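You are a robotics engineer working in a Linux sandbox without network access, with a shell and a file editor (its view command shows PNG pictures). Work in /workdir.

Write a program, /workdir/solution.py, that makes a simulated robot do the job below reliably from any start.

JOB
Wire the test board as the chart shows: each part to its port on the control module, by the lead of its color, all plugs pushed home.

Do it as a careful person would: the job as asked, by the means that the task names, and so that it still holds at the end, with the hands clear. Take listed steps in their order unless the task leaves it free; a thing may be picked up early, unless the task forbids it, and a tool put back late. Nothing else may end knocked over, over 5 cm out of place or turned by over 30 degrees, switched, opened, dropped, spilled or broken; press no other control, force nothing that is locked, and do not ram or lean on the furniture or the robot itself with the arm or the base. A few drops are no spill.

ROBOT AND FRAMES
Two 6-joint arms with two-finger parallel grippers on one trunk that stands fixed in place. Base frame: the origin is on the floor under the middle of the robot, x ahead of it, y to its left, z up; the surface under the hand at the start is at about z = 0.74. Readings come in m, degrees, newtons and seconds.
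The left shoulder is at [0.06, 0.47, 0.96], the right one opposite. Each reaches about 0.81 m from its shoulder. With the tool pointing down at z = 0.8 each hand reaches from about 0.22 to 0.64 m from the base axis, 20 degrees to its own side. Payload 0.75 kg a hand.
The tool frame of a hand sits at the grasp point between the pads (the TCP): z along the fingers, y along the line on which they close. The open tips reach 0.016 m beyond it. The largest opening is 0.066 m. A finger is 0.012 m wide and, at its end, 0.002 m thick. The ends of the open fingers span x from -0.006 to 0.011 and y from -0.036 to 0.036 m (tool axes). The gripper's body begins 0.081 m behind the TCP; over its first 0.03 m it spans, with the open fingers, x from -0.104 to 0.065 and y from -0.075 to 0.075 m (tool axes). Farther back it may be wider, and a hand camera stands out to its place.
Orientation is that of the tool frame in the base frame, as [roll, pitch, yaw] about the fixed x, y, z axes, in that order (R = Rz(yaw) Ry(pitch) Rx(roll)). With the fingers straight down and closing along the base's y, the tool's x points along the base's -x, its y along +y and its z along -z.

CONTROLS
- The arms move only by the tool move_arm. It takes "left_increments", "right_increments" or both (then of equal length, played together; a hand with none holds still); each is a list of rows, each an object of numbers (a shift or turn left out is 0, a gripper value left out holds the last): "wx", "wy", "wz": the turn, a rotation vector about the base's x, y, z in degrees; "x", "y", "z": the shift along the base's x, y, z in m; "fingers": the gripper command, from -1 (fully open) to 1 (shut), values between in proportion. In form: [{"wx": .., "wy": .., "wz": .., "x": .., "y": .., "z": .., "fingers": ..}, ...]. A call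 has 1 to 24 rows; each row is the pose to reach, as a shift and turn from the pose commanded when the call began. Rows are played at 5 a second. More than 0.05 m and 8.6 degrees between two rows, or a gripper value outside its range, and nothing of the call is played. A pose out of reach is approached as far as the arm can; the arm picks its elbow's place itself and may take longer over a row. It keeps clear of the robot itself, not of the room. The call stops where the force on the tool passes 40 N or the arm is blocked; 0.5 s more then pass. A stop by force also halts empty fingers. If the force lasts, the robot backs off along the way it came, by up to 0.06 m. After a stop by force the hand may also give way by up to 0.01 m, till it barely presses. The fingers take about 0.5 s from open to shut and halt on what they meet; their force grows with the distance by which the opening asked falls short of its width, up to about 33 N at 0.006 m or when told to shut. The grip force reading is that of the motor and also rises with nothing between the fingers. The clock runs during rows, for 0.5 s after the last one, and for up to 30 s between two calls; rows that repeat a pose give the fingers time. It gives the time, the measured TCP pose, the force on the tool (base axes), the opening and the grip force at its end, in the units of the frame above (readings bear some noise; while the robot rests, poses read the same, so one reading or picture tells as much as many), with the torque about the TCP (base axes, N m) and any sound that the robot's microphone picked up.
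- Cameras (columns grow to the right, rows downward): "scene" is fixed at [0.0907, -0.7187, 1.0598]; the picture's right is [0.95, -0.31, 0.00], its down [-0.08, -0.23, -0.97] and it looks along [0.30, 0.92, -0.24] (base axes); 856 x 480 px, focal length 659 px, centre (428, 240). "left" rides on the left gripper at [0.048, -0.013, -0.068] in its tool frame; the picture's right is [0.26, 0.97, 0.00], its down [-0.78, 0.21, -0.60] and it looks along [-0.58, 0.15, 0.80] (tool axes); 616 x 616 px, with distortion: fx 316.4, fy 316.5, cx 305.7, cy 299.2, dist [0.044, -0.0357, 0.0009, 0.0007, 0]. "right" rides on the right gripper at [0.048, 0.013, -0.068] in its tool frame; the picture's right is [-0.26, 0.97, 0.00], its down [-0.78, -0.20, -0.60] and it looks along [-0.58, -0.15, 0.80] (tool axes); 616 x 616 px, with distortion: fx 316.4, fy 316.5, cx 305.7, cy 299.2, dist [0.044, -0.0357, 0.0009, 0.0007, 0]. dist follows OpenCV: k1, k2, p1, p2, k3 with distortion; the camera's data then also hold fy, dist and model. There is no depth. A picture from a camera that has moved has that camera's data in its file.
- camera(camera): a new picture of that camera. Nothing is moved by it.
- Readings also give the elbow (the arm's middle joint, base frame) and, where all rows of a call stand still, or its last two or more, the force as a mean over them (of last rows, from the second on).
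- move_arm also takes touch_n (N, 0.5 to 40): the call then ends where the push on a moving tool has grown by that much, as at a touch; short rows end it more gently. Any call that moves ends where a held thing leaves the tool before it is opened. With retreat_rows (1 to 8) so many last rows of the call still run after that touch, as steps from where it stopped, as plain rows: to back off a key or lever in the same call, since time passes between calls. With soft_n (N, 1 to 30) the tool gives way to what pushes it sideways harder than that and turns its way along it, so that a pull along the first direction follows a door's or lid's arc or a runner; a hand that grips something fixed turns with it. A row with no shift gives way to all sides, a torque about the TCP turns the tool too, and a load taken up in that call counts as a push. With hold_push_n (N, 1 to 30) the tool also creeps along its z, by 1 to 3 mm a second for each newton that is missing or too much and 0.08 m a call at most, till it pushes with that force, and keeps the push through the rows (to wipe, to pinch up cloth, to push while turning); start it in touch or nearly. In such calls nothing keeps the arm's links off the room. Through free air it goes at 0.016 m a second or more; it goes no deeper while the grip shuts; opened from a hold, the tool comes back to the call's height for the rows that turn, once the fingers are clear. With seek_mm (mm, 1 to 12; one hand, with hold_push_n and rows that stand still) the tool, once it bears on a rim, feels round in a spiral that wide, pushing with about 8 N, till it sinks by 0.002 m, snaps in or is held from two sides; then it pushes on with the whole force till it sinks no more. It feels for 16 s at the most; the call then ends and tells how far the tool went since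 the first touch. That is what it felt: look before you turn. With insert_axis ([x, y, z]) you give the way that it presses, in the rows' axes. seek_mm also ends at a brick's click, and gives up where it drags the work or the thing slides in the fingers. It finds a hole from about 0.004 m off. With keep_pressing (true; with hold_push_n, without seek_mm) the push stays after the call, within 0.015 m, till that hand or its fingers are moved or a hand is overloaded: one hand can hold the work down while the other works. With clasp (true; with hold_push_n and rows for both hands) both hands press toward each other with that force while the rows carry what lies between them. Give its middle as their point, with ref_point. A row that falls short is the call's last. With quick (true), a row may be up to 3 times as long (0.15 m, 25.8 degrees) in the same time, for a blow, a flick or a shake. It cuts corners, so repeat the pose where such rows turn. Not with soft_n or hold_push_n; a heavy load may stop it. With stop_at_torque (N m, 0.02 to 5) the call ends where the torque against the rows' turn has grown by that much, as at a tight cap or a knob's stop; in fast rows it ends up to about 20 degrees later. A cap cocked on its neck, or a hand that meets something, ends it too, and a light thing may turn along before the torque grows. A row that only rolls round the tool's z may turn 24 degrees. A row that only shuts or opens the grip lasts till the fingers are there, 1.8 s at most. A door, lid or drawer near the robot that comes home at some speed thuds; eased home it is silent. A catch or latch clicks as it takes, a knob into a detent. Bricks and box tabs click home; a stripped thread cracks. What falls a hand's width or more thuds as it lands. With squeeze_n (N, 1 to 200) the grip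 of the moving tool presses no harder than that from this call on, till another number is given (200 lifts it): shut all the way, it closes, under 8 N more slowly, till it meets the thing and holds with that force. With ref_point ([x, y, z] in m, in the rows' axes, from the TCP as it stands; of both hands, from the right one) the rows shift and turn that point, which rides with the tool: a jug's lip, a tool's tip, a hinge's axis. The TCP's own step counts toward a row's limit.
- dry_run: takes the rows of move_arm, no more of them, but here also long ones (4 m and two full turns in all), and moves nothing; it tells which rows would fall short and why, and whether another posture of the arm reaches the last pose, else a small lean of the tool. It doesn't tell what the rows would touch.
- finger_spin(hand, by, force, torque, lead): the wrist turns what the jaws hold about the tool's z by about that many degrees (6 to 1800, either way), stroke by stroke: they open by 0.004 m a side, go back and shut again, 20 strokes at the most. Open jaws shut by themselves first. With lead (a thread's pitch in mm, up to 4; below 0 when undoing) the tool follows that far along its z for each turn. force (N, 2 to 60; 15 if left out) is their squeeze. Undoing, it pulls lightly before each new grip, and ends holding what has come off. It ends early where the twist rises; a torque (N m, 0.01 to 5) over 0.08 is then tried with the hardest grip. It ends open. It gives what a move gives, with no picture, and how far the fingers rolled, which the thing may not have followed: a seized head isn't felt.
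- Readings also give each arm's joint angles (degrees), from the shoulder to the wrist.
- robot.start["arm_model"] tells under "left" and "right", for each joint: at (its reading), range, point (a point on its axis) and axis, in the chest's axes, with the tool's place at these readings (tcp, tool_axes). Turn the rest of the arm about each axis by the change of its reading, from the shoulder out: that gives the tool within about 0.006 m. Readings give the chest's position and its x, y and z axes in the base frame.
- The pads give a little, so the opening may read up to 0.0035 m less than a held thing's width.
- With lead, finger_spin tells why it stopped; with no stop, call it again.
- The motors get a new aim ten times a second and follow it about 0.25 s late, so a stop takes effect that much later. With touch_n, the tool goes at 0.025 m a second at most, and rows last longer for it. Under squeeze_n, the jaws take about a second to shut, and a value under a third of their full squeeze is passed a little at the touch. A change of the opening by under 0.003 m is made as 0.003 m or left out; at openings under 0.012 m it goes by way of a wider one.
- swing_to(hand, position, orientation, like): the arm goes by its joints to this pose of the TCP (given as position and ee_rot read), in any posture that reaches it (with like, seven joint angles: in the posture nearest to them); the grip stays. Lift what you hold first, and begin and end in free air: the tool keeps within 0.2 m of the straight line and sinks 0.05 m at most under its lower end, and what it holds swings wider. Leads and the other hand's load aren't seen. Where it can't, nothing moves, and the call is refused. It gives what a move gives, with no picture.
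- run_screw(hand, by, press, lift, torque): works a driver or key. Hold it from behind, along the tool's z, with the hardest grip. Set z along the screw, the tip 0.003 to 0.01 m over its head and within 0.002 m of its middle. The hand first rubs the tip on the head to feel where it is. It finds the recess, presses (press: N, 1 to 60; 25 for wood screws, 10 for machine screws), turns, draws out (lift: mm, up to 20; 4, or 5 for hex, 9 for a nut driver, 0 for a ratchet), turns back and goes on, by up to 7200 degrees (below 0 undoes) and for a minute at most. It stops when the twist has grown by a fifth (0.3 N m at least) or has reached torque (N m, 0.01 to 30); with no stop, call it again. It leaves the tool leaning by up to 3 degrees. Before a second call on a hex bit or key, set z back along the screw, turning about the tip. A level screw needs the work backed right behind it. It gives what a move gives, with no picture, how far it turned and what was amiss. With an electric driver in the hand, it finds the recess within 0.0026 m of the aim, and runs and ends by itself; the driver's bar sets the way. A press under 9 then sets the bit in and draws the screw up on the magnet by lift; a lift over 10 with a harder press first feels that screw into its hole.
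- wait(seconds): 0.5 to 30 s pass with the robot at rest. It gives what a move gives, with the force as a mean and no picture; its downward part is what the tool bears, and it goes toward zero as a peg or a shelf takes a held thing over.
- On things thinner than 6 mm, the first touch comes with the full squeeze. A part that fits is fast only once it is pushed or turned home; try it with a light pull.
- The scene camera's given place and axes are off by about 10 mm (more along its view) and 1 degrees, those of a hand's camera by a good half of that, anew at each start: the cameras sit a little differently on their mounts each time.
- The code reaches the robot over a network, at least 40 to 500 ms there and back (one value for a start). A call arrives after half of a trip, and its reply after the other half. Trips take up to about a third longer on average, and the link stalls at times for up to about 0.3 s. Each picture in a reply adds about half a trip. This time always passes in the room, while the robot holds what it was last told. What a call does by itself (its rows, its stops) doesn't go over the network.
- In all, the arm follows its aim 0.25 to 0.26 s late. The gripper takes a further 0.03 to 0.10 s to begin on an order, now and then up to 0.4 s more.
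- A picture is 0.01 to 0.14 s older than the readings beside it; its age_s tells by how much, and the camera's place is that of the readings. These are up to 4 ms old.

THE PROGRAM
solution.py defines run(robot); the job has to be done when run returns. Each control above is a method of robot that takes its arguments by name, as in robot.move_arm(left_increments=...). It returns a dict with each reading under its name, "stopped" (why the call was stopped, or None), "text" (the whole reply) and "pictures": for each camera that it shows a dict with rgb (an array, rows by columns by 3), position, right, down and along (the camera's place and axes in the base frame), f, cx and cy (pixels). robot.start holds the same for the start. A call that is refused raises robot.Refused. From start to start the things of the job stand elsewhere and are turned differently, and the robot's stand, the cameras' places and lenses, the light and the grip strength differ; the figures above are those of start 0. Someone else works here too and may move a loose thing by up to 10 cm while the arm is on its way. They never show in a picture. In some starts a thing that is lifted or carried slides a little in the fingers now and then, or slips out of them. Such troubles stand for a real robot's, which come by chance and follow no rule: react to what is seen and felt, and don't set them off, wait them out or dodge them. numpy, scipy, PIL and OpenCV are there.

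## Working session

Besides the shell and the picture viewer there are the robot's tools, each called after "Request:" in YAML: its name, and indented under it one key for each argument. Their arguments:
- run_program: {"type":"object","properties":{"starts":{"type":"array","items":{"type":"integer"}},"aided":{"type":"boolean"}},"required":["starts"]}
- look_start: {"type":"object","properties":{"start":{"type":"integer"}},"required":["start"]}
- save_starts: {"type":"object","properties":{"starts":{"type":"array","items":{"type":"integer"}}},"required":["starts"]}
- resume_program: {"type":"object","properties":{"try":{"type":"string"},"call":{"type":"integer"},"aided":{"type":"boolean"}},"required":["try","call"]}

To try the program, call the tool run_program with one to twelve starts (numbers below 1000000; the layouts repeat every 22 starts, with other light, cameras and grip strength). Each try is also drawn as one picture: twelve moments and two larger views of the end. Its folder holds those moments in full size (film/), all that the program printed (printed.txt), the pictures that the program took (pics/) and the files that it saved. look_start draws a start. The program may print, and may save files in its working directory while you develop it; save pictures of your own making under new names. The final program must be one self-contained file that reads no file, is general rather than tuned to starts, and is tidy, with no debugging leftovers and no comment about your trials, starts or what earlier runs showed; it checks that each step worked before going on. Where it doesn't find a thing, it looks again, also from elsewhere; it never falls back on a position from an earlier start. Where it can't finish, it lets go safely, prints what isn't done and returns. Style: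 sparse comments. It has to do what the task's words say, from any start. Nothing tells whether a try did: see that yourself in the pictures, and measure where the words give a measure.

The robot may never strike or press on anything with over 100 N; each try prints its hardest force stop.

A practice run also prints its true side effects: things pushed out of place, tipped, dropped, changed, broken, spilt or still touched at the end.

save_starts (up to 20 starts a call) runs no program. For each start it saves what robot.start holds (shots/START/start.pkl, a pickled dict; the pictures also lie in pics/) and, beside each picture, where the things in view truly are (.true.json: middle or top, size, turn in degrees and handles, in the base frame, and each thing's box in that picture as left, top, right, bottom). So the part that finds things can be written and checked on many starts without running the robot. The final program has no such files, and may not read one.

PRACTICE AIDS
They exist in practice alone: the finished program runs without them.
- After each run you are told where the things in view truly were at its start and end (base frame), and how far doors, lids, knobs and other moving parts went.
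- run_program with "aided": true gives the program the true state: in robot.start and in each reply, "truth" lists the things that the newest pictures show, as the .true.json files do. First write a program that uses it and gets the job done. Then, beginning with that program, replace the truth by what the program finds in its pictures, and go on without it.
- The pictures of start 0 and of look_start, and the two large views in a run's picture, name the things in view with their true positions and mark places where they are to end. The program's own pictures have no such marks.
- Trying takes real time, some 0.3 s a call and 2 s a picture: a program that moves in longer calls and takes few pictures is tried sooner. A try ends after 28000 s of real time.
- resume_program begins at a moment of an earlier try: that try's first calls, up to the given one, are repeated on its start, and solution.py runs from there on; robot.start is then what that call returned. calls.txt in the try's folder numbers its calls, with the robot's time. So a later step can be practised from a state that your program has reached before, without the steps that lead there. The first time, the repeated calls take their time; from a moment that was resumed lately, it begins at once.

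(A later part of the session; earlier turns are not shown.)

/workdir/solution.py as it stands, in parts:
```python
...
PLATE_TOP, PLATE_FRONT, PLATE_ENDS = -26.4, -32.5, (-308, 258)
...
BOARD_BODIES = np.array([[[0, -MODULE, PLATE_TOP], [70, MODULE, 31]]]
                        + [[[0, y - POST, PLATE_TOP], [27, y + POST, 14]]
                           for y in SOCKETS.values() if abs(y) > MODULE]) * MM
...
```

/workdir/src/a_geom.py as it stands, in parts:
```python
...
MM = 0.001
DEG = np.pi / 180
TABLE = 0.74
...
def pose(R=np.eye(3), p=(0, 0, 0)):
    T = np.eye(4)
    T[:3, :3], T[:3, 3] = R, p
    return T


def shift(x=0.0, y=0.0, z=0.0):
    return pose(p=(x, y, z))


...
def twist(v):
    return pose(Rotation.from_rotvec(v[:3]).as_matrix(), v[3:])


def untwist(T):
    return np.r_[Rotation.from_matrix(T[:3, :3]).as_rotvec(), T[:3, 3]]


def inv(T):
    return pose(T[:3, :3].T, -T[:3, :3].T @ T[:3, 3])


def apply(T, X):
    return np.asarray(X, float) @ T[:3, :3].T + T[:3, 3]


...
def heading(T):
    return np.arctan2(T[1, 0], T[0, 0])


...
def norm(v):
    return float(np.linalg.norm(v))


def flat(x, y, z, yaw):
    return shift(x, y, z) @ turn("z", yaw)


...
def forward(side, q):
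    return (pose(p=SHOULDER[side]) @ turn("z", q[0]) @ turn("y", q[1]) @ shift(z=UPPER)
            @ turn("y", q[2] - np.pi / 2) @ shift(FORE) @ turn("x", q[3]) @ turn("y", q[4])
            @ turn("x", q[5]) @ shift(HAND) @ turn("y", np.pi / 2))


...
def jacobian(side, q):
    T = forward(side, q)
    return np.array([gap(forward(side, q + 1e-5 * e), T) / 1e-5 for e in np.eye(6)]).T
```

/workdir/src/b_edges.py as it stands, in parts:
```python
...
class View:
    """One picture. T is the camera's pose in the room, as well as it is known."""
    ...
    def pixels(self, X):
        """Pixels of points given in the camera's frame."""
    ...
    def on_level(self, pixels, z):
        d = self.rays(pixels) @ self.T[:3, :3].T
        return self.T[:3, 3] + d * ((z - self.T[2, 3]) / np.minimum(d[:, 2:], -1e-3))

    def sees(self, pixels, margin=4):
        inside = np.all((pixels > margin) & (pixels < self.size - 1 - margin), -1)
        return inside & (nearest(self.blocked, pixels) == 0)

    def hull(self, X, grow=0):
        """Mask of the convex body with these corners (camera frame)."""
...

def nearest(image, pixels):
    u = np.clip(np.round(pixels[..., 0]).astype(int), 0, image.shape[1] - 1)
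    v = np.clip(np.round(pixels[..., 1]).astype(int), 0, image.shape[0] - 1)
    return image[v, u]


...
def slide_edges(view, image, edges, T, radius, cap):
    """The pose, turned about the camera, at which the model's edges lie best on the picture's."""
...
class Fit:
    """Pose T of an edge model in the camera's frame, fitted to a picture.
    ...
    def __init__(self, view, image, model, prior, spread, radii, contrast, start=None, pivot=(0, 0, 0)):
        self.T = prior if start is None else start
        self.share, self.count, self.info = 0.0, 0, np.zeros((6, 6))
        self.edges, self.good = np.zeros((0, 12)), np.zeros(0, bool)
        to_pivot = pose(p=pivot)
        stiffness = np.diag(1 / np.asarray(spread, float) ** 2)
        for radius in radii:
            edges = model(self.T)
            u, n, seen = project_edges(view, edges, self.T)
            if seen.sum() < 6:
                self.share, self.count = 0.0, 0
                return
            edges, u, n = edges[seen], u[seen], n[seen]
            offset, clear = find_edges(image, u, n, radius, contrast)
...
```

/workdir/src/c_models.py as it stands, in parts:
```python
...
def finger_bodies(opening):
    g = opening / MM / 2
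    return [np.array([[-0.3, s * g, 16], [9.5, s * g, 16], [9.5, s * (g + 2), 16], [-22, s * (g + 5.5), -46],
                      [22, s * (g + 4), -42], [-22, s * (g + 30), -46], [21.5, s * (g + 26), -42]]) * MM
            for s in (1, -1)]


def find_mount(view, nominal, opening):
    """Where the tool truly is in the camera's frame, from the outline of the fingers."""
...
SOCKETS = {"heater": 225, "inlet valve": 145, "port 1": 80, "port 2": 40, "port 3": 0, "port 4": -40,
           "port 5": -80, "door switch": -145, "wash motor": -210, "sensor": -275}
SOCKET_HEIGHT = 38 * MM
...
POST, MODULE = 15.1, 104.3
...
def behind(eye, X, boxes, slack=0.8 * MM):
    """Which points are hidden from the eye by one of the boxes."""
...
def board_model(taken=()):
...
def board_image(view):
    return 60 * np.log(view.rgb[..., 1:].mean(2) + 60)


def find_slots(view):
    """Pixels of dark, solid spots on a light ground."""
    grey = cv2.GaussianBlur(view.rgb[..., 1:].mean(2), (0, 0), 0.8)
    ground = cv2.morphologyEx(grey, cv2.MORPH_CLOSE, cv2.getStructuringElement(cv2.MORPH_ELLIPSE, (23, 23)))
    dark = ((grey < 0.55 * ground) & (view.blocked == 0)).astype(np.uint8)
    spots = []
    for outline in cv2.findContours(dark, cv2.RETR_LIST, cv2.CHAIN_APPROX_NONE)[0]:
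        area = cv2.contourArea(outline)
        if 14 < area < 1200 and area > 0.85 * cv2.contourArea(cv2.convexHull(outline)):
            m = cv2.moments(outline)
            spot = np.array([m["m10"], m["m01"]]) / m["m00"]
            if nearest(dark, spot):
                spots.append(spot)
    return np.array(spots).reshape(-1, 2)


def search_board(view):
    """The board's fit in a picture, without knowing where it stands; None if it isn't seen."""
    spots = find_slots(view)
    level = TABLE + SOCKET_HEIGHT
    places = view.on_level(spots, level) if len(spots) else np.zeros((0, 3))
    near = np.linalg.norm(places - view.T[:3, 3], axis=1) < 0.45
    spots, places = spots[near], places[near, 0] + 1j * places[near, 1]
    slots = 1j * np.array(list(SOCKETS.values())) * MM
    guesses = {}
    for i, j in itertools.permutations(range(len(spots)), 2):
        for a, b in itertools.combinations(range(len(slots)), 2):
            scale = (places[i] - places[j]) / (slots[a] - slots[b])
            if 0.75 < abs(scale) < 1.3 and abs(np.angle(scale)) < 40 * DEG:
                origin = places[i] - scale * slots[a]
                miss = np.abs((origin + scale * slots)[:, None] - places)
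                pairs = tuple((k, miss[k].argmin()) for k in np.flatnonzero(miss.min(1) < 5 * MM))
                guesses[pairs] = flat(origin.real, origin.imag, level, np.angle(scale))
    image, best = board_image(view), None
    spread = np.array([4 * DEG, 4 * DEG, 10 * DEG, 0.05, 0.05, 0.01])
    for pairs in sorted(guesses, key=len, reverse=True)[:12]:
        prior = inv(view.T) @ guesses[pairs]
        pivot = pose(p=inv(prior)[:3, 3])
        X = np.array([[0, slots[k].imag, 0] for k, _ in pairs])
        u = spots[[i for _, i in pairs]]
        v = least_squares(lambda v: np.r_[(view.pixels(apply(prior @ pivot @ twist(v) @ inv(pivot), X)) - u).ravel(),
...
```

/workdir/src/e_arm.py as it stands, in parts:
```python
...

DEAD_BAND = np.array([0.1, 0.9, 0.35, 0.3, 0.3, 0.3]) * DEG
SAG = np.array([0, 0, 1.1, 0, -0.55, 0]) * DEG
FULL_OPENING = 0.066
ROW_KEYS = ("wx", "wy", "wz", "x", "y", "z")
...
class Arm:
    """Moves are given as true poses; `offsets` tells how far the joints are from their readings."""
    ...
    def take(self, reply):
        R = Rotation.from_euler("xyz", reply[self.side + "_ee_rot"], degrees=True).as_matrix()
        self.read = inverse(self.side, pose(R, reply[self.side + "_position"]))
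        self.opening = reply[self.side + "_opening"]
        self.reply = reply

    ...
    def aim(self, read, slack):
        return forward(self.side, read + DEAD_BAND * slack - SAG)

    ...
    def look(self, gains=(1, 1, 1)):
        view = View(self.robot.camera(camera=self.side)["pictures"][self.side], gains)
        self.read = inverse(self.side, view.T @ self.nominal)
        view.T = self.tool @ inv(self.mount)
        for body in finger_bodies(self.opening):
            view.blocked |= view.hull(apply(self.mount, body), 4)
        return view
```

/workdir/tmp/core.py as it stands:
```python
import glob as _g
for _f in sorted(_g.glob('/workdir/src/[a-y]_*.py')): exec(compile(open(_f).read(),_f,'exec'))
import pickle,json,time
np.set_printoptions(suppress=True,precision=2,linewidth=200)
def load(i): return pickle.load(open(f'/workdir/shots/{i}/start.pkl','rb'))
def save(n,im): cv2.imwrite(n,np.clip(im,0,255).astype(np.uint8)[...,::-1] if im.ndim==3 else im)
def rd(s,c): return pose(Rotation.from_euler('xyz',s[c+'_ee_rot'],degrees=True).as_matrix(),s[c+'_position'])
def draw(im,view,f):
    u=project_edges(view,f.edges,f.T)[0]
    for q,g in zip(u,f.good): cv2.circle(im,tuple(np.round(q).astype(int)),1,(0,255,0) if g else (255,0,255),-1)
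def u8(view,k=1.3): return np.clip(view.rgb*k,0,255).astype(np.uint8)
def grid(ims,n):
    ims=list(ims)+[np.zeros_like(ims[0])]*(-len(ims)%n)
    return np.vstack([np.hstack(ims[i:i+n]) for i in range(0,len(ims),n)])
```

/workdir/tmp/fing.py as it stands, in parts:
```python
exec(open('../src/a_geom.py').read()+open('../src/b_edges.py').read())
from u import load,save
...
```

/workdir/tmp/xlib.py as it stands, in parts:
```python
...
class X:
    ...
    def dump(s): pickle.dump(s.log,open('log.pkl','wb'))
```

```bash
cd /workdir; python3 - <<'E'
s=open('src/c_models.py').read()
a=s.index('def find_slots')
s=s[:a]+'''def find_slots(view):
    """Pixels of dark, solid spots with white all round."""
    grey = cv2.GaussianBlur(view.rgb.max(2), (0, 0), 0.8)
    ground = cv2.morphologyEx(grey, cv2.MORPH_CLOSE, disc(14))
    count, labels, stats, centres = cv2.connectedComponentsWithStats(
        ((grey < 0.55 * ground) & (view.blocked == 0)).astype(np.uint8))
    spots = []
    for i in range(1, count):
        x, y, w, h, area = stats[i]
        if 15 < area < 1200 and min(x, y) > 5 and area > 0.35 * w * h:
            window = np.s_[y - 5:y + h + 5, x - 5:x + w + 5]
            spot = (labels[window] == i).astype(np.uint8)
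            ring = view.rgb[window][cv2.dilate(spot, disc(4)) > cv2.dilate(spot, disc(2))]
            if np.percentile(ring[:, 2], 15) > 0.45 * nearest(ground, centres[i]):
                spots.append(centres[i])
    return np.array(spots).reshape(-1, 2)


def match_slots(view, spots, T, pairs, pivot, spread):
    """Extend two pairs of slot and spot along the row. Gives the pairs and the pose that they imply."""
    X = np.array([[0, y * MM, 0] for y in SOCKETS.values()]) - pivot
    frame = T @ pose(p=pivot)
    u = view.pixels(apply(frame, X))
    J = np.stack([view.pixels(apply(frame @ twist(1e-6 * e), X)) - u for e in np.eye(6)], -1) / 1e-6
    for tolerance in (9, 9, 7, 5, 4):
        k, i = np.array(pairs).T
        A = J[k].reshape(-1, 6)
        v = np.linalg.solve(A.T @ A + np.diag(spread ** -2.0), A.T @ (spots[i] - u[k]).ravel())
        miss = np.linalg.norm((u + J @ v)[:, None] - spots, axis=2)
        pairs = tuple((k, miss[k].argmin()) for k in np.flatnonzero(miss.min(1) < tolerance)) or pairs
    return pairs, frame @ twist(v) @ pose(p=-pivot)


def search_board(view, tcp):
    """The board's fit in a picture, without knowing where it stands; None if it isn't seen."""
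    spots = find_slots(view)
    if len(spots) < 4:
        return None
    level = TABLE + SOCKET_HEIGHT
    places = view.on_level(spots, level) @ [1, 1j, 0]
    slots = 1j * np.array(list(SOCKETS.values())) * MM
    spread = np.array([4 * DEG, 4 * DEG, 10 * DEG, 0.05, 0.05, 0.012])
    guesses = {}
    for (i, j), k in itertools.product(itertools.permutations(range(len(spots)), 2), range(len(slots) - 1)):
        scale = (places[i] - places[j]) / (slots[k] - slots[k + 1])
        if 0.7 < abs(scale) < 1.4 and abs(np.angle(scale)) < 35 * DEG:
            origin = places[i] - scale / abs(scale) * slots[k]
            prior = inv(view.T) @ flat(origin.real, origin.imag, level, np.angle(scale))
            pivot = apply(inv(prior), tcp)
            pairs, start = match_slots(view, spots, prior, ((k, i), (k + 1, j)), pivot, spread)
            guesses[pairs] = prior, start, pivot
    image, fits = board_image(view), []
    for pairs in sorted(guesses, key=len, reverse=True)[:5]:
        prior, start, pivot = guesses[pairs]
        if len(pairs) >= 4 and any(abs(slots[k]) > MODULE * MM for k, _ in pairs):
            fits.append(Fit(view, image, board_model(), prior, spread, (6, 4, 3, 2, 2), 1.0, start, pivot))
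    return max((f for f in fits if f.share > 0.6 and f.count > 200), key=lambda f: f.count * f.share, default=None)
'''
open('src/c_models.py','w').write(s)
s=open('src/b_edges.py').read()
s=s.replace('''def nearest(image, pixels):''','''def disc(radius):
    return cv2.getStructuringElement(cv2.MORPH_ELLIPSE, (2 * radius + 1, 2 * radius + 1))


def nearest(image, pixels):''')
s=s.replace('''        to_pivot = pose(p=pivot)
''','''        to_pivot = self.to_pivot = pose(p=pivot)
''')
open('src/b_edges.py','w').write(s)
s=open('src/e_arm.py').read()
s=s.replace('''DEAD_BAND = np.array([0.1, 0.9, 0.35, 0.3, 0.3, 0.3]) * DEG
SAG = np.array([0, 0, 1.1, 0, -0.55, 0]) * DEG
''','''DEAD_BAND = np.array([0.1, 0.82, 0.42, 0.2, 0.2, 0.2]) * DEG
DROOP = np.array([0, 2.3, 1.5, 3, 3, 0]) * DEG
''').replace("read + DEAD_BAND * slack - SAG)","read + DEAD_BAND * slack + DROOP * jacobian(self.side, read)[5])")
open('src/e_arm.py','w').write(s)
E
cd tmp; cat > a.py <<'E'
from core import *
out=pickle.load(open('cal.pkl','rb')); ims=[]
for st in (0,3,5,8):
    L=pickle.load(open(f'/workdir/runs/008_start{st}/log.pkl','rb')); s=''
    for i,(c,p,m,truth,slack) in enumerate(L):
        v=View(p); M=out[st][0][c]
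        for b in finger_bodies(m[c+'_opening']): v.blocked|=v.hull(apply(M,b),4)
        t=time.time(); f=search_board(v,M[:3,3])
        s+=f'{i}:{len(find_slots(v))}:'+('None' if f is None else f'{f.count},{f.share:.2f},{(v.T@f.T)[1,3]*1e3:.0f}')+f' '
        if (st,i) in ((5,1),(8,14),(5,14),(3,1),(8,15),(5,24)):
            im=u8(v); 
            if f: draw(im,v,f)
            ims.append(im[:400])
    print(st,s,time.time()-t)
save('z.png',grid(ims,3))
E
python3 a.py
```

```text
0 0:31:None 1:48:442,0.99,108 2:47:513,0.95,105 3:64:None 4:43:None 5:29:None 6:17:None 7:49:548,0.99,114 8:17:459,0.98,115 9:25:340,0.94,98 10:13:None 11:33:None 12:36:480,0.96,108 13:15:None 14:50:529,0.98,117 15:48:545,0.96,121 16:42:387,0.89,122 17:40:None 18:16:None 19:32:None 20:27:460,0.96,126 21:11:None 22:17:None 23:16:None 24:40:538,0.98,118  0.4337751865386963
3 0:18:None 1:29:407,0.82,24 2:37:565,0.88,22 3:43:None 4:43:None 5:34:None 6:10:None 7:15:363,0.94,21 8:15:421,0.94,22 9:17:340,0.91,20 10:12:None 11:24:None 12:24:405,0.82,24 13:19:502,1.00,16 14:51:578,0.99,28 15:43:648,0.99,28 16:34:None 17:27:None 18:15:None 19:49:563,1.00,20 20:32:458,1.00,20 21:8:328,0.93,27 22:6:422,0.94,28 23:13:478,1.00,23 24:38:610,0.99,29  0.4316890239715576
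5 0:36:445,0.97,195 1:32:616,0.93,176 2:41:None 3:38:None 4:53:None 5:44:428,1.00,179 6:41:None 7:37:502,0.94,169 8:18:485,0.88,155 9:43:426,0.90,184 10:32:None 11:35:448,0.98,181 12:29:606,0.88,176 13:7:None 14:30:364,0.87,158 15:19:406,0.82,162 16:17:None 17:11:None 18:3:None 19:18:None 20:24:422,0.87,165 21:23:None 22:9:None 23:7:None 24:20:344,0.76,159  0.2658069133758545
8 0:28:None 1:28:735,0.99,79 2:40:558,0.99,74 3:45:None 4:63:None 5:54:None 6:48:None 7:29:443,0.99,59 8:8:493,0.96,50 9:22:None 10:29:None 11:45:None 12:26:705,0.99,79 13:18:415,0.90,51 14:33:655,0.86,68 15:26:478,0.80,63 16:18:None 17:17:None 18:7:None 19:26:436,0.86,54 20:25:370,0.87,54 21:4:None 22:4:None 23:14:317,0.78,48 24:36:628,0.83,67  0.3666563034057617
```

View /workdir/tmp/z.png

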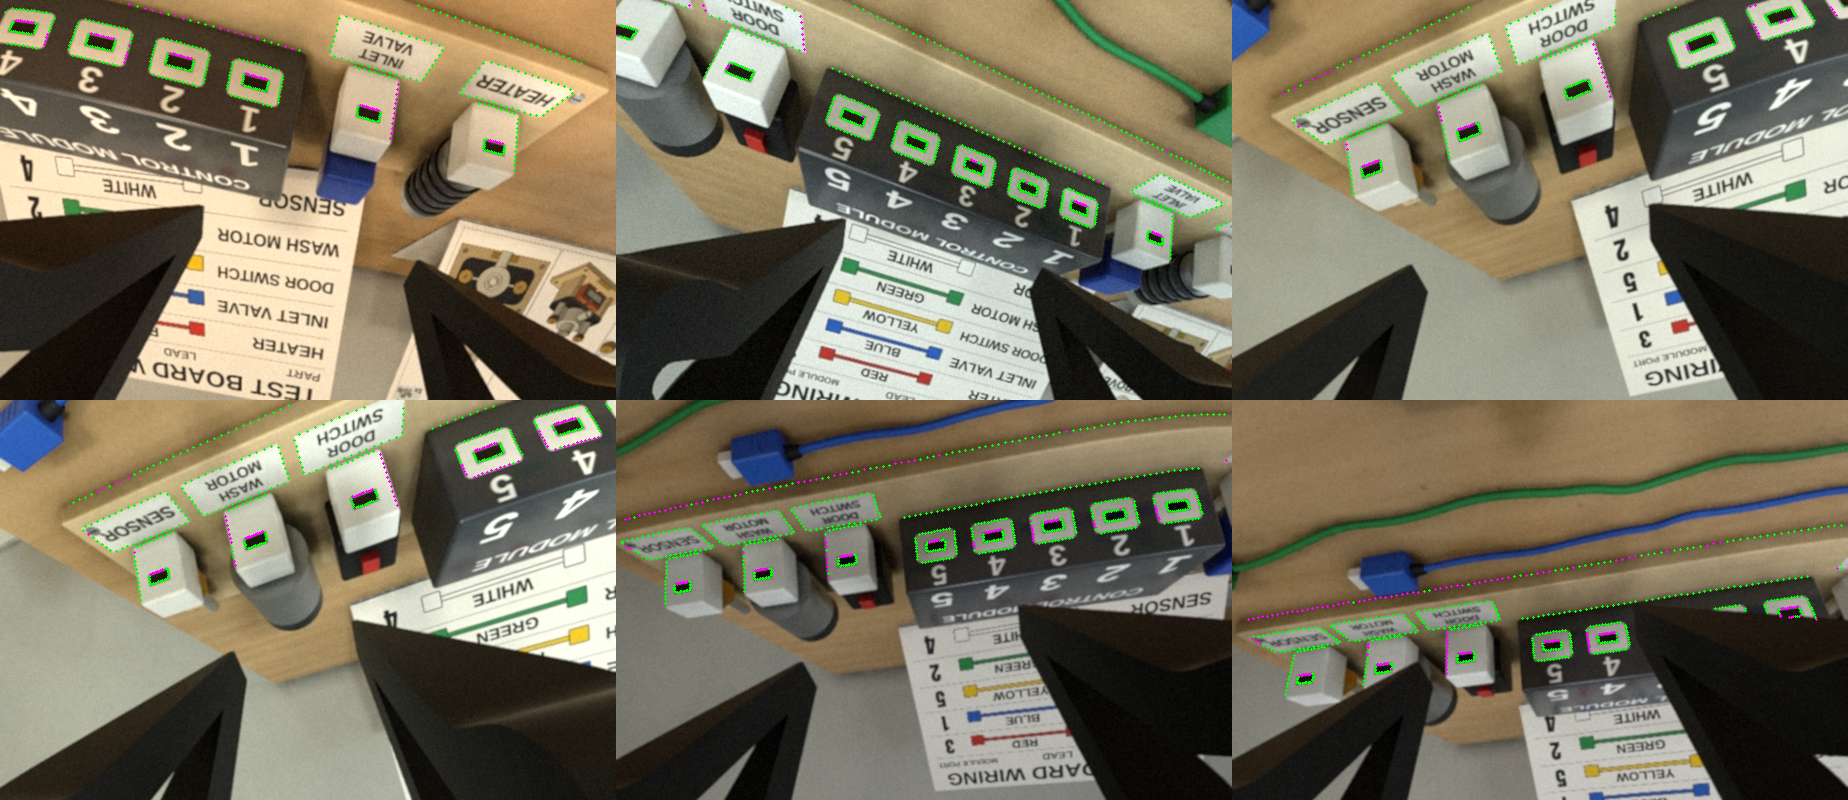

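```bash
cd /workdir; python3 - <<'E'
s=open('src/c_models.py').read()
a=s.index('def find_slots'); b=s.index('def match_slots')
s=s[:a]+'''def find_slots(view):
    """Pixels of dark, solid spots of a slot's size with white all round."""
    grey = cv2.GaussianBlur(view.rgb.max(2), (0, 0), 0.8)
    ground = cv2.morphologyEx(grey, cv2.MORPH_CLOSE, disc(14))
    count, labels, stats, centres = cv2.connectedComponentsWithStats(
        ((grey < 0.5 * ground) & (view.blocked == 0)).astype(np.uint8))
    corners = np.array([[0, -6.4, -3], [0, 6.4, -3], [0, 6.4, 3], [0, -6.4, 3]]) * MM
    spots = []
    for i in range(1, count):
        x, y, w, h, area = stats[i]
        if area < 15 or min(x, y) < 5:
            continue
        place = view.on_level([centres[i]], TABLE + SOCKET_HEIGHT)[0]
        expected = cv2.contourArea(np.float32(view.pixels(apply(inv(view.T), place + corners))))
        if norm(place - view.T[:3, 3]) > 0.45 or not 0.35 * expected < area < 2.2 * expected:
            continue
        window = np.s_[y - 5:y + h + 5, x - 5:x + w + 5]
        spot = (labels[window] == i).astype(np.uint8)
        ring = view.rgb[window][cv2.dilate(spot, disc(4)) > cv2.dilate(spot, disc(2))]
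        solid = area > 0.95 * cv2.contourArea(cv2.convexHull(cv2.findNonZero(spot)))
        if solid and np.percentile(ring[:, 2], 15) > 0.4 * nearest(ground, centres[i]):
            spots.append(centres[i])
    return np.array(spots).reshape(-1, 2)


'''+s[b:]
open('src/c_models.py','w').write(s)
E
cd tmp; python3 a.py
```

```text
0 0:5:None 1:7:442,0.99,108 2:5:513,0.95,105 3:4:None 4:2:None 5:2:None 6:1:None 7:8:548,0.99,114 8:6:459,0.98,115 9:4:340,0.94,98 10:3:None 11:4:422,1.00,99 12:8:480,0.96,108 13:3:None 14:8:529,0.98,117 15:7:545,0.96,121 16:5:387,0.89,122 17:3:None 18:2:None 19:4:None 20:8:460,0.96,126 21:2:None 22:2:None 23:3:None 24:9:538,0.98,118  0.3626232147216797
3 0:3:None 1:7:407,0.82,24 2:6:565,0.88,22 3:4:416,0.86,22 4:1:None 5:2:None 6:0:None 7:4:363,0.94,21 8:6:421,0.94,22 9:6:340,0.91,20 10:2:None 11:3:None 12:5:405,0.82,24 13:9:502,1.00,16 14:13:578,0.99,28 15:10:648,0.99,28 16:4:None 17:4:None 18:2:None 19:8:563,1.00,20 20:7:458,1.00,20 21:4:None 22:4:422,0.94,28 23:6:478,1.00,23 24:11:610,0.99,29  0.4341893196105957
5 0:8:439,0.96,195 1:12:616,0.93,176 2:9:None 3:3:None 4:6:None 5:6:428,1.00,179 6:4:361,0.93,178 7:7:502,0.94,169 8:9:485,0.88,155 9:7:476,0.97,185 10:5:None 11:5:448,0.98,181 12:13:606,0.88,176 13:3:None 14:6:364,0.87,158 15:5:406,0.82,162 16:3:None 17:2:None 18:0:None 19:4:None 20:5:423,0.87,165 21:2:None 22:1:None 23:3:None 24:5:344,0.76,159  0.14937233924865723
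8 0:5:None 1:9:735,0.99,79 2:7:558,0.99,74 3:5:None 4:5:None 5:3:None 6:2:None 7:4:443,0.99,59 8:7:493,0.96,50 9:4:None 10:2:None 11:4:358,0.98,65 12:7:705,0.99,79 13:6:415,0.90,51 14:11:655,0.86,68 15:8:478,0.80,63 16:4:None 17:4:None 18:3:None 19:5:436,0.86,54 20:6:370,0.87,54 21:2:None 22:3:None 23:6:317,0.78,48 24:13:628,0.83,67  0.2317039966583252
```

```bash
cd /workdir; cat > src/f_room.py <<'E'

# ---------------------------------------------------------------- where the board and the arms truly are

class Survey:
    """Kalman filter over the joint offsets of both arms and the board's place and heading."""

    def __init__(self, arms):
        self.arms = arms
        self.state = np.r_[np.zeros(12), 0.5, 0.1, TABLE + SOCKET_HEIGHT, 0]
        joints = np.array([0.8, 1, 1.2, 3.5, 2.5, 3.5]) * DEG
        self.cov = np.diag(np.r_[joints, joints, 0.3, 0.3, 0.005, 10 * DEG] ** 2)

    @property
    def board(self):
        return flat(*self.state[12:])

    @property
    def table(self):
        return self.state[14] - SOCKET_HEIGHT

    def socket(self, name):
        return self.board @ shift(y=SOCKETS[name] * MM)

    def add(self, arm, view, fit):
        """Learn from a fit of the board, unless it contradicts what is known."""
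        mine = np.arange(6) + 6 * self.arms.index(arm)
        cov = self.cov.copy()
        cov[mine, mine] += (0.08 * DEG) ** 2
        noise = (np.linalg.inv(fit.info + np.diag([10.0] * 3 + [100.0] * 3))
                 + np.diag([0.35 * DEG] * 3 + [1.2 * MM] * 3) ** 2)

        def miss(x):
            seen = arm.mount @ inv(forward(arm.side, arm.read + x[mine])) @ flat(*x[12:])
            return untwist(inv(fit.T @ fit.to_pivot) @ seen @ fit.to_pivot)

        x = self.state
        for _ in range(3):
            e = miss(x)
            H = np.array([miss(x + 1e-6 * d) - e for d in np.eye(len(x))]).T / 1e-6
            surprise = e + H @ (self.state - x)
            S = H @ cov @ H.T + noise
            gain = cov @ H.T @ np.linalg.inv(S)
            x = self.state - gain @ surprise
        if surprise @ np.linalg.solve(S, surprise) > 60:
            return False
        self.state, self.cov = x, cov - gain @ H @ cov
        for i, each in enumerate(self.arms):
            each.offsets = x[6 * i:6 * i + 6]
        view.T = arm.tool @ inv(arm.mount)
        return True

    def fit_board(self, arm, view, taken=(), radius=12):
        """The board's fit near where it is expected; None if too little of it is seen."""
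        prior, image, model = inv(view.T) @ self.board, board_image(view), board_model(taken)
        start = slide_edges(view, image, model(prior), prior, radius, 3)
        loose = radius / 12
        fit = Fit(view, image, model, prior, loose * np.array([0.8 * DEG] * 3 + [3 * MM] * 3), (6, 4, 3, 2), 1.0,
                  start, apply(inv(prior), arm.mount[:3, 3]))
        return fit if fit.share > 0.55 and fit.count > 50 else None


def white_gains(view, fit):
    """Colour gains that make the board's labels a neutral 200."""
    X = np.array([[x, y + s, PLATE_TOP] for y in SOCKETS.values() if abs(y) > MODULE
                  for x in range(-24, -5, 2) for s in range(-25, 26, 2)]) * MM
    u = view.pixels(apply(fit.T, X))
    colours = nearest(view.rgb, u[view.sees(u) & ~behind(inv(fit.T)[:3, 3], X, BOARD_BODIES)])
    if len(colours) < 60:
        return None
    grey = colours.mean(1)
    return 200 / np.median(colours[grey >= np.percentile(grey, 55)], 0)
E
cd tmp; cat >> core.py <<'E'
class Replay:
    def __init__(s,st): s.start=load(st); s.pic=None
    def camera(s,camera): return {'pictures':{camera:s.pic}}
E
cat > a.py <<'E'
from core import *
ims=[]; keep={}
for st in (0,3,5,8):
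    L=pickle.load(open(f'/workdir/runs/008_start{st}/log.pkl','rb')); R=Replay(st)
    arms=[Arm(R,'left'),Arm(R,'right')]; S=Survey(arms); G={}
    for a in arms: a.mount=find_mount(View(R.start['pictures'][a.side]),a.nominal,a.opening).T
    for n,i in enumerate([1,14,9,20,7,22]+list(range(25))):
        c,p,m,truth,slack=L[i]; a=arms[c=='right']; a.take(m); R.pic=p; v=a.look(G.get(c,(1,1,1))); t=time.time()
        f=search_board(v,a.mount[:3,3]) if n<2 else S.fit_board(a,v,radius=24 if n<6 else 12)
        if f is None: print(st,i,None); continue
        if n<2: G[c]=white_gains(v,f); print(G[c])
        e=untwist(inv(f.T@f.to_pivot)@inv(v.T)@S.board@f.to_pivot)*[57.3,57.3,57.3,1e3,1e3,1e3]
        ok=S.add(a,v,f); print(st,i,f.count,round(f.share,2),np.round(e,1),ok,round(time.time()-t,2))
        if i in (0,13,6) : im=u8(v,1); draw(im,v,f); ims.append(im[:450])
    print(S.state[:12]/DEG,S.state[12:15]*1e3,S.state[15]/DEG); keep[st]=(S.state,[a.mount for a in arms],G)
pickle.dump(keep,open('keep.pkl','wb'))
save('z.png',grid(ims,3))
E
python3 a.py
```

```text
[1.1  1.14 1.24]
0 1 442 0.99 [ -1.3   1.1   5.3  16.1 -10.2   0.9] True 0.2
[1.45 1.55 1.74]
0 14 529 0.98 [  4.    2.9  -6.1 -25.   -4.9   0.6] True 0.28
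0 9 349 0.95 [ 1.2 -0.8  1.  -2.   6.2 -3.8] True 0.07
0 20 457 0.96 [-0.1  1.   0.5 -3.6  0.3 -2.2] True 0.08
0 7 548 0.99 [ 0.4  0.8 -0.2  1.5 -0.7 -0.1] True 0.09
0 22 235 0.92 [-0.3  0.1 -0.2  2.5 -3.1 -0.9] True 0.06
0 0 324 1.0 [ 0.5  0.3 -0.   1.3  1.6 -1.5] True 0.05
0 1 420 0.96 [-0.2  0.5 -0.   0.2 -1.3  1.5] True 0.06
0 2 512 0.95 [-0.1  0.5  0.   0.2 -0.3  0.7] True 0.07
0 3 386 0.94 [-0.3  0.8 -0.2  0.5 -0.1  1.1] True 0.06
0 4 338 0.98 [ 0.2  0.3 -0.1  0.4 -0.2 -0.9] True 0.06
0 5 237 0.98 [ 0.3  0.4 -0.1  0.7  0.8 -0.8] True 0.05
0 6 149 0.95 [ 0.2  0.3 -0.1  0.4  1.7 -0.4] True 0.05
0 7 548 0.99 [ 0.2  0.1 -0.1  0.7 -0.8  1. ] True 0.07
0 8 459 0.98 [-0.2  0.1  0.1 -0.1 -2.4  2.1] True 0.06
0 9 345 0.95 [-0.4 -0.1  0.2 -0.5  1.9 -0.7] True 0.06
0 10 264 0.93 [-0.1  0.3  0.1 -0.2  0.4 -0.2] True 0.06
0 11 423 1.0 [ 0.1  0.3 -0.1  0.8 -0.2 -0.1] True 0.06
0 12 476 0.96 [-0.2  0.4 -0.1  0.2 -1.2  1.2] True 0.07
0 13 302 0.97 [-0.1 -0.1 -0.7  2.5 -2.5 -4.2] True 0.06
0 14 519 0.96 [ 0.4  0.2  0.3 -0.1  0.5  2.4] True 0.07
0 15 519 0.9 [ 0.2  0.3  0.2 -0.5 -0.3  0.5] True 0.07
0 16 373 0.85 [ 0.1  0.3  0.2 -0.5 -0.3 -0.5] True 0.06
0 17 259 0.87 [ 0.3  0.5  0.4  0.7 -0.8 -0.3] True 0.06
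0 18 156 0.91 [ 0.3  0.4  0.4  1.  -1.3 -0.8] True 0.05
0 19 304 0.97 [0.6 0.3 0.5 1.1 0.4 0.8] True 0.06
0 20 458 0.96 [ 0.5  0.3  0.4 -1.1  1.9  0.8] True 0.06
0 21 303 0.95 [-0.5  0.3 -0.4  1.9 -3.8 -1.5] True 0.06
0 22 238 0.94 [ 0.   0.2  0.1  1.2 -0.7  0.8] True 0.05
0 23 274 0.92 [0.3 0.2 0.  2.  0.9 0.7] True 0.06
0 24 516 0.94 [0.3 0.1 0.2 0.1 0.8 1.5] True 0.07
[ 0.45  0.52  0.08 -0.99  2.53 -4.29  0.28 -0.55  1.14  2.71 -1.78  3.05] [488.74 124.25 773.65] 0.5137068202979145
[1.09 1.19 1.39]
3 1 407 0.82 [ 1.5 -0.4 -1.4  7.  76.7  3.7] True 0.2
[1.27 1.32 1.45]
3 14 578 0.99 [ 0.9  3.2 -1.1  1.  -0.1 -2.8] True 0.23
3 9 359 0.92 [ 1.4 -0.2  0.7 -2.5  1.8 -2.1] True 0.08
3 20 457 1.0 [ 0.3 -0.5 -0.3 -0.6 -0.5  0.7] True 0.08
3 7 361 0.94 [ 0.2  0.4  0.2  2.9 -0.4  3. ] True 0.07
3 22 423 0.94 [-0.9  0.7 -0.2  2.5 -2.  -1.5] True 0.08
3 0 151 0.94 [ 0.1  0.   0.2  0.4  0.6 -0.7] True 0.05
3 1 400 0.81 [ 0.1  0.1 -0.1 -0.6  0.1  0.2] True 0.06
3 2 562 0.87 [ 0.1  0.2 -0.   0.5 -0.1  0.4] True 0.07
3 3 414 0.86 [ 0.   0.2 -0.   0.3  0.3  0.1] True 0.06
3 4 240 0.85 [ 0.2  0.2  0.   0.2 -0.7  0. ] True 0.05
3 5 136 0.8 [-0.1  0.3 -0.   0.4  0.8  0.4] True 0.05
3 6 58 0.92 [ 0.   0.1 -0.1 -0.   0.9  0.3] True 0.04
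3 7 360 0.93 [ 0.2  0.   0.1  1.2 -0.6  1.1] True 0.06
3 8 415 0.92 [ 0.   0.1  0.1  1.3 -1.3  1.1] True 0.06
3 9 357 0.92 [ 0.2 -0.   0.  -1.4  0.1 -0.8] True 0.06
3 10 269 0.93 [ 0.1  0.2  0.1 -0.6 -0.1  0. ] True 0.06
3 11 203 0.87 [-0.   0.1 -0.1  0.4  0.3  0.7] True 0.05
3 12 392 0.8 [ 0.   0.1 -0.  -0.3  0.2 -0. ] True 0.06
3 13 504 1.0 [-0.6 -0.2 -0.1  2.1 -0.7 -3.1] True 0.06
3 14 579 0.99 [ 0.3  0.1 -0.  -0.6  1.   2.1] True 0.07
3 15 648 0.99 [ 0.   0.2  0.  -0.2  0.6  0.9] True 0.07
3 16 424 0.86 [-0.1  0.5 -0.  -0.4  0.6  0.1] True 0.06
3 17 294 0.81 [-0.2  0.3  0.1  0.2  0.  -0.6] True 0.06
3 18 266 0.85 [-0.1  0.3  0.1  1.1 -0.9 -1.3] True 0.05
3 19 562 1.0 [ 0.2 -0.4 -0.   0.7  0.3  0.2] True 0.07
3 20 457 1.0 [ 0.7 -0.3  0.  -1.   0.9  2.1] True 0.06
3 21 320 0.92 [-0.4  0.6 -0.1  0.1 -2.6 -2. ] True 0.06
3 22 423 0.94 [-0.3  0.5 -0.1  1.  -0.5  0.1] True 0.06
3 23 477 1.0 [-0.1 -0.   0.1  1.4  0.1  0.7] True 0.06
3 24 610 0.99 [ 0.3  0.3  0.  -0.8  1.1  1.9] True 0.07
[-0.44  1.    0.23  1.47  0.28 -0.26 -0.57  0.67 -0.1   3.37 -0.32 -0.5 ] [493.87  23.43 769.8 ] 0.2754709402037929
[1.22 1.16 1.18]
5 1 616 0.93 [ -4.3   4.3   2.9   0.7 -65.3   6.9] True 0.33
[1.2  1.18 1.27]
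5 14 364 0.87 [ 3.1  2.1 -0.6 -2.7 -1.  -0.4] True 0.18
5 9 472 0.97 [-0.4 -0.6  0.8  4.   5.7 -2.1] True 0.08
5 20 424 0.87 [-0.4  0.7  0.1 -1.3 -2.4 -0.9] True 0.08
5 7 503 0.94 [ 0.1  1.1 -0.4  1.1 -1.5 -0.8] True 0.09
5 22 163 0.83 [-0.3  0.3 -0.3  3.8 -3.  -1.2] True 0.06
5 0 444 0.97 [-0.1 -0.  -0.   1.2  2.6 -2.2] True 0.06
5 1 608 0.92 [-0.2  0.2 -0.1 -0.2 -1.8  1.7] True 0.07
5 2 491 0.9 [-0.4  0.9 -0.1  1.2 -0.1  2.5] True 0.06
5 3 383 0.86 [-0.4  0.8 -0.1 -0.1  0.4  1. ] True 0.06
5 4 443 0.89 [-0.   0.6 -0.3  0.1  0.3  0. ] True 0.06
5 5 423 0.98 [ 0.2  0.3 -0.2 -0.3  1.1 -2.1] True 0.06
5 6 358 0.93 [ 0.2  0.5 -0.3 -0.1  1.7 -1.3] True 0.06
5 7 503 0.94 [-0.   0.3 -0.1  0.7 -1.2  1.3] True 0.07
5 8 485 0.88 [-0.6 -0.   0.2 -0.6 -2.4  2.4] True 0.06
5 9 474 0.96 [-0.5  0.   0.2  1.2  2.8 -0.5] True 0.06
5 10 387 0.97 [-0.2 -0.1 -0.1 -0.2  0.9 -0.6] True 0.06
5 11 449 0.98 [ 0.1 -0.  -0.1  1.2 -1.  -0.6] True 0.05
5 12 596 0.86 [-0.1  0.3 -0.1 -0.1 -1.7  1.1] True 0.05
5 13 198 0.92 [-0.6 -0.1 -0.6  2.6 -3.8 -3.8] True 0.05
5 14 361 0.86 [ 0.4  0.6  0.3 -1.3  1.4  2. ] True 0.05
5 15 404 0.82 [ 0.3  0.5  0.2 -0.5 -0.6  0.2] True 0.06
5 16 265 0.79 [ 0.1  0.5  0.1  0.3 -0.3 -0.1] True 0.04
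5 17 209 0.84 [ 0.   0.5  0.1  2.  -0.1  0.1] True 0.04
5 18 64 0.92 [-0.4  0.   0.2  2.1 -0.8  0.2] True 0.04
5 19 186 0.88 [-0.  -0.1  0.2  1.8  0.7  2.3] True 0.04
5 20 424 0.87 [ 0.3  0.3  0.4 -1.2  1.3  1.4] True 0.04
5 21 220 0.89 [-0.2  0.6 -0.2  0.1 -4.  -2.8] True 0.04
5 22 163 0.83 [ 0.1  0.5  0.1  1.3 -0.2  0.5] True 0.03
5 23 164 0.82 [ 0.1 -0.   0.1  1.6  0.4  0.5] True 0.03
5 24 343 0.76 [ 0.5  0.6  0.3 -1.3  1.1  1.6] True 0.04
[ 0.53 -0.07  0.48 -5.28 -2.56 -0.6  -0.25 -0.58  1.51  1.3  -1.62  3.03] [498.47 161.74 772.66] -0.3366592416455408
[1.48 1.48 1.57]
8 1 735 0.99 [ -4.9   2.2   2.4 -52.5  23.6   6.2] True 0.22
[1.71 1.71 1.77]
8 14 654 0.86 [-4.8  0.9  4.3  9.8 -1.3  5.4] True 0.2
8 9 378 0.99 [ 1.4  0.7  0.4 -2.3  3.8 -0.5] True 0.05
8 20 357 0.81 [-0.8  0.9  0.1 -2.   0.3  0. ] True 0.05
8 7 443 0.99 [-0.1  0.4 -0.2  1.2 -0.6 -0.1] True 0.05
8 22 182 0.77 [ 0.2  0.5 -0.   2.7 -3.  -0. ] True 0.04
8 0 246 0.99 [ 0.3 -0.1  0.1  2.2  2.  -1.9] True 0.04
8 1 735 0.99 [-0.1  0.2 -0.  -0.3 -0.9  0.9] True 0.05
8 2 555 0.98 [-0.2  0.3 -0.  -0.6 -0.3  0.8] True 0.06
8 3 489 0.97 [-0.2  0.2 -0.1 -0.3  0.2  0.9] True 0.06
8 4 384 0.99 [ 0.   0.1 -0.1 -0.3  0.4 -0.7] True 0.04
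8 5 229 0.95 [ 0.1  0.3 -0.2  0.2  1.  -0.9] True 0.03
8 6 141 0.96 [ 0.2  0.3 -0.2 -0.2  1.5 -0.5] True 0.03
8 7 445 0.99 [-0.2 -0.1 -0.1  0.9 -0.7  1.2] True 0.04
8 8 494 0.96 [-0.9 -0.1 -0.1  0.3 -1.3  1.5] True 0.04
8 9 377 0.99 [ 0.1  0.4  0.   0.9  2.  -0.2] True 0.04
8 10 285 1.0 [ 0.2  0.4 -0.1  0.3  0.7  0.1] True 0.04
8 11 359 0.98 [-0.2 -0.1 -0.1  1.3 -0.2  0.7] True 0.04
8 12 705 0.99 [-0.1  0.3 -0.1 -0.2 -0.9  0.1] True 0.05
8 13 431 0.93 [-0.4  0.1 -0.4  2.2 -2.3 -3. ] True 0.04
8 14 623 0.81 [ 0.4  0.3  0.2 -0.7  0.8  2.4] True 0.05
8 15 442 0.73 [ 0.2  0.4  0.1 -0.5 -0.5  0.9] True 0.04
8 16 235 0.75 [ 0.1  0.2  0.2  0.1 -0.3 -0.3] True 0.04
8 17 177 0.73 [-0.   0.4 -0.   0.3  0.1  0.3] True 0.04
8 18 143 0.79 [-0.2  0.2  0.1  0.8 -0.7 -0.1] True 0.04
8 19 414 0.82 [-0.3  0.1  0.1  0.6  1.5  1.5] True 0.04
8 20 370 0.85 [ 0.1  0.1  0.3 -0.7  0.5  1.4] True 0.04
8 21 209 0.8 [ 0.1  0.5 -0.1  1.3 -2.7 -0.8] True 0.04
8 22 164 0.72 [ 0.2  0.2 -0.1  0.8 -0.4  0.2] True 0.04
8 23 324 0.8 [-0.   0.1  0.1  1.2  0.7  0.1] True 0.04
8 24 593 0.77 [ 0.4  0.3  0.  -0.5  0.5  1.9] True 0.05
[-0.62  0.08  0.19 -2.07 -2.24 -3.67 -0.17 -0.01  0.75 -0.12  0.65 -5.41] [545.17  62.24 772.42] -0.683151882059172
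```

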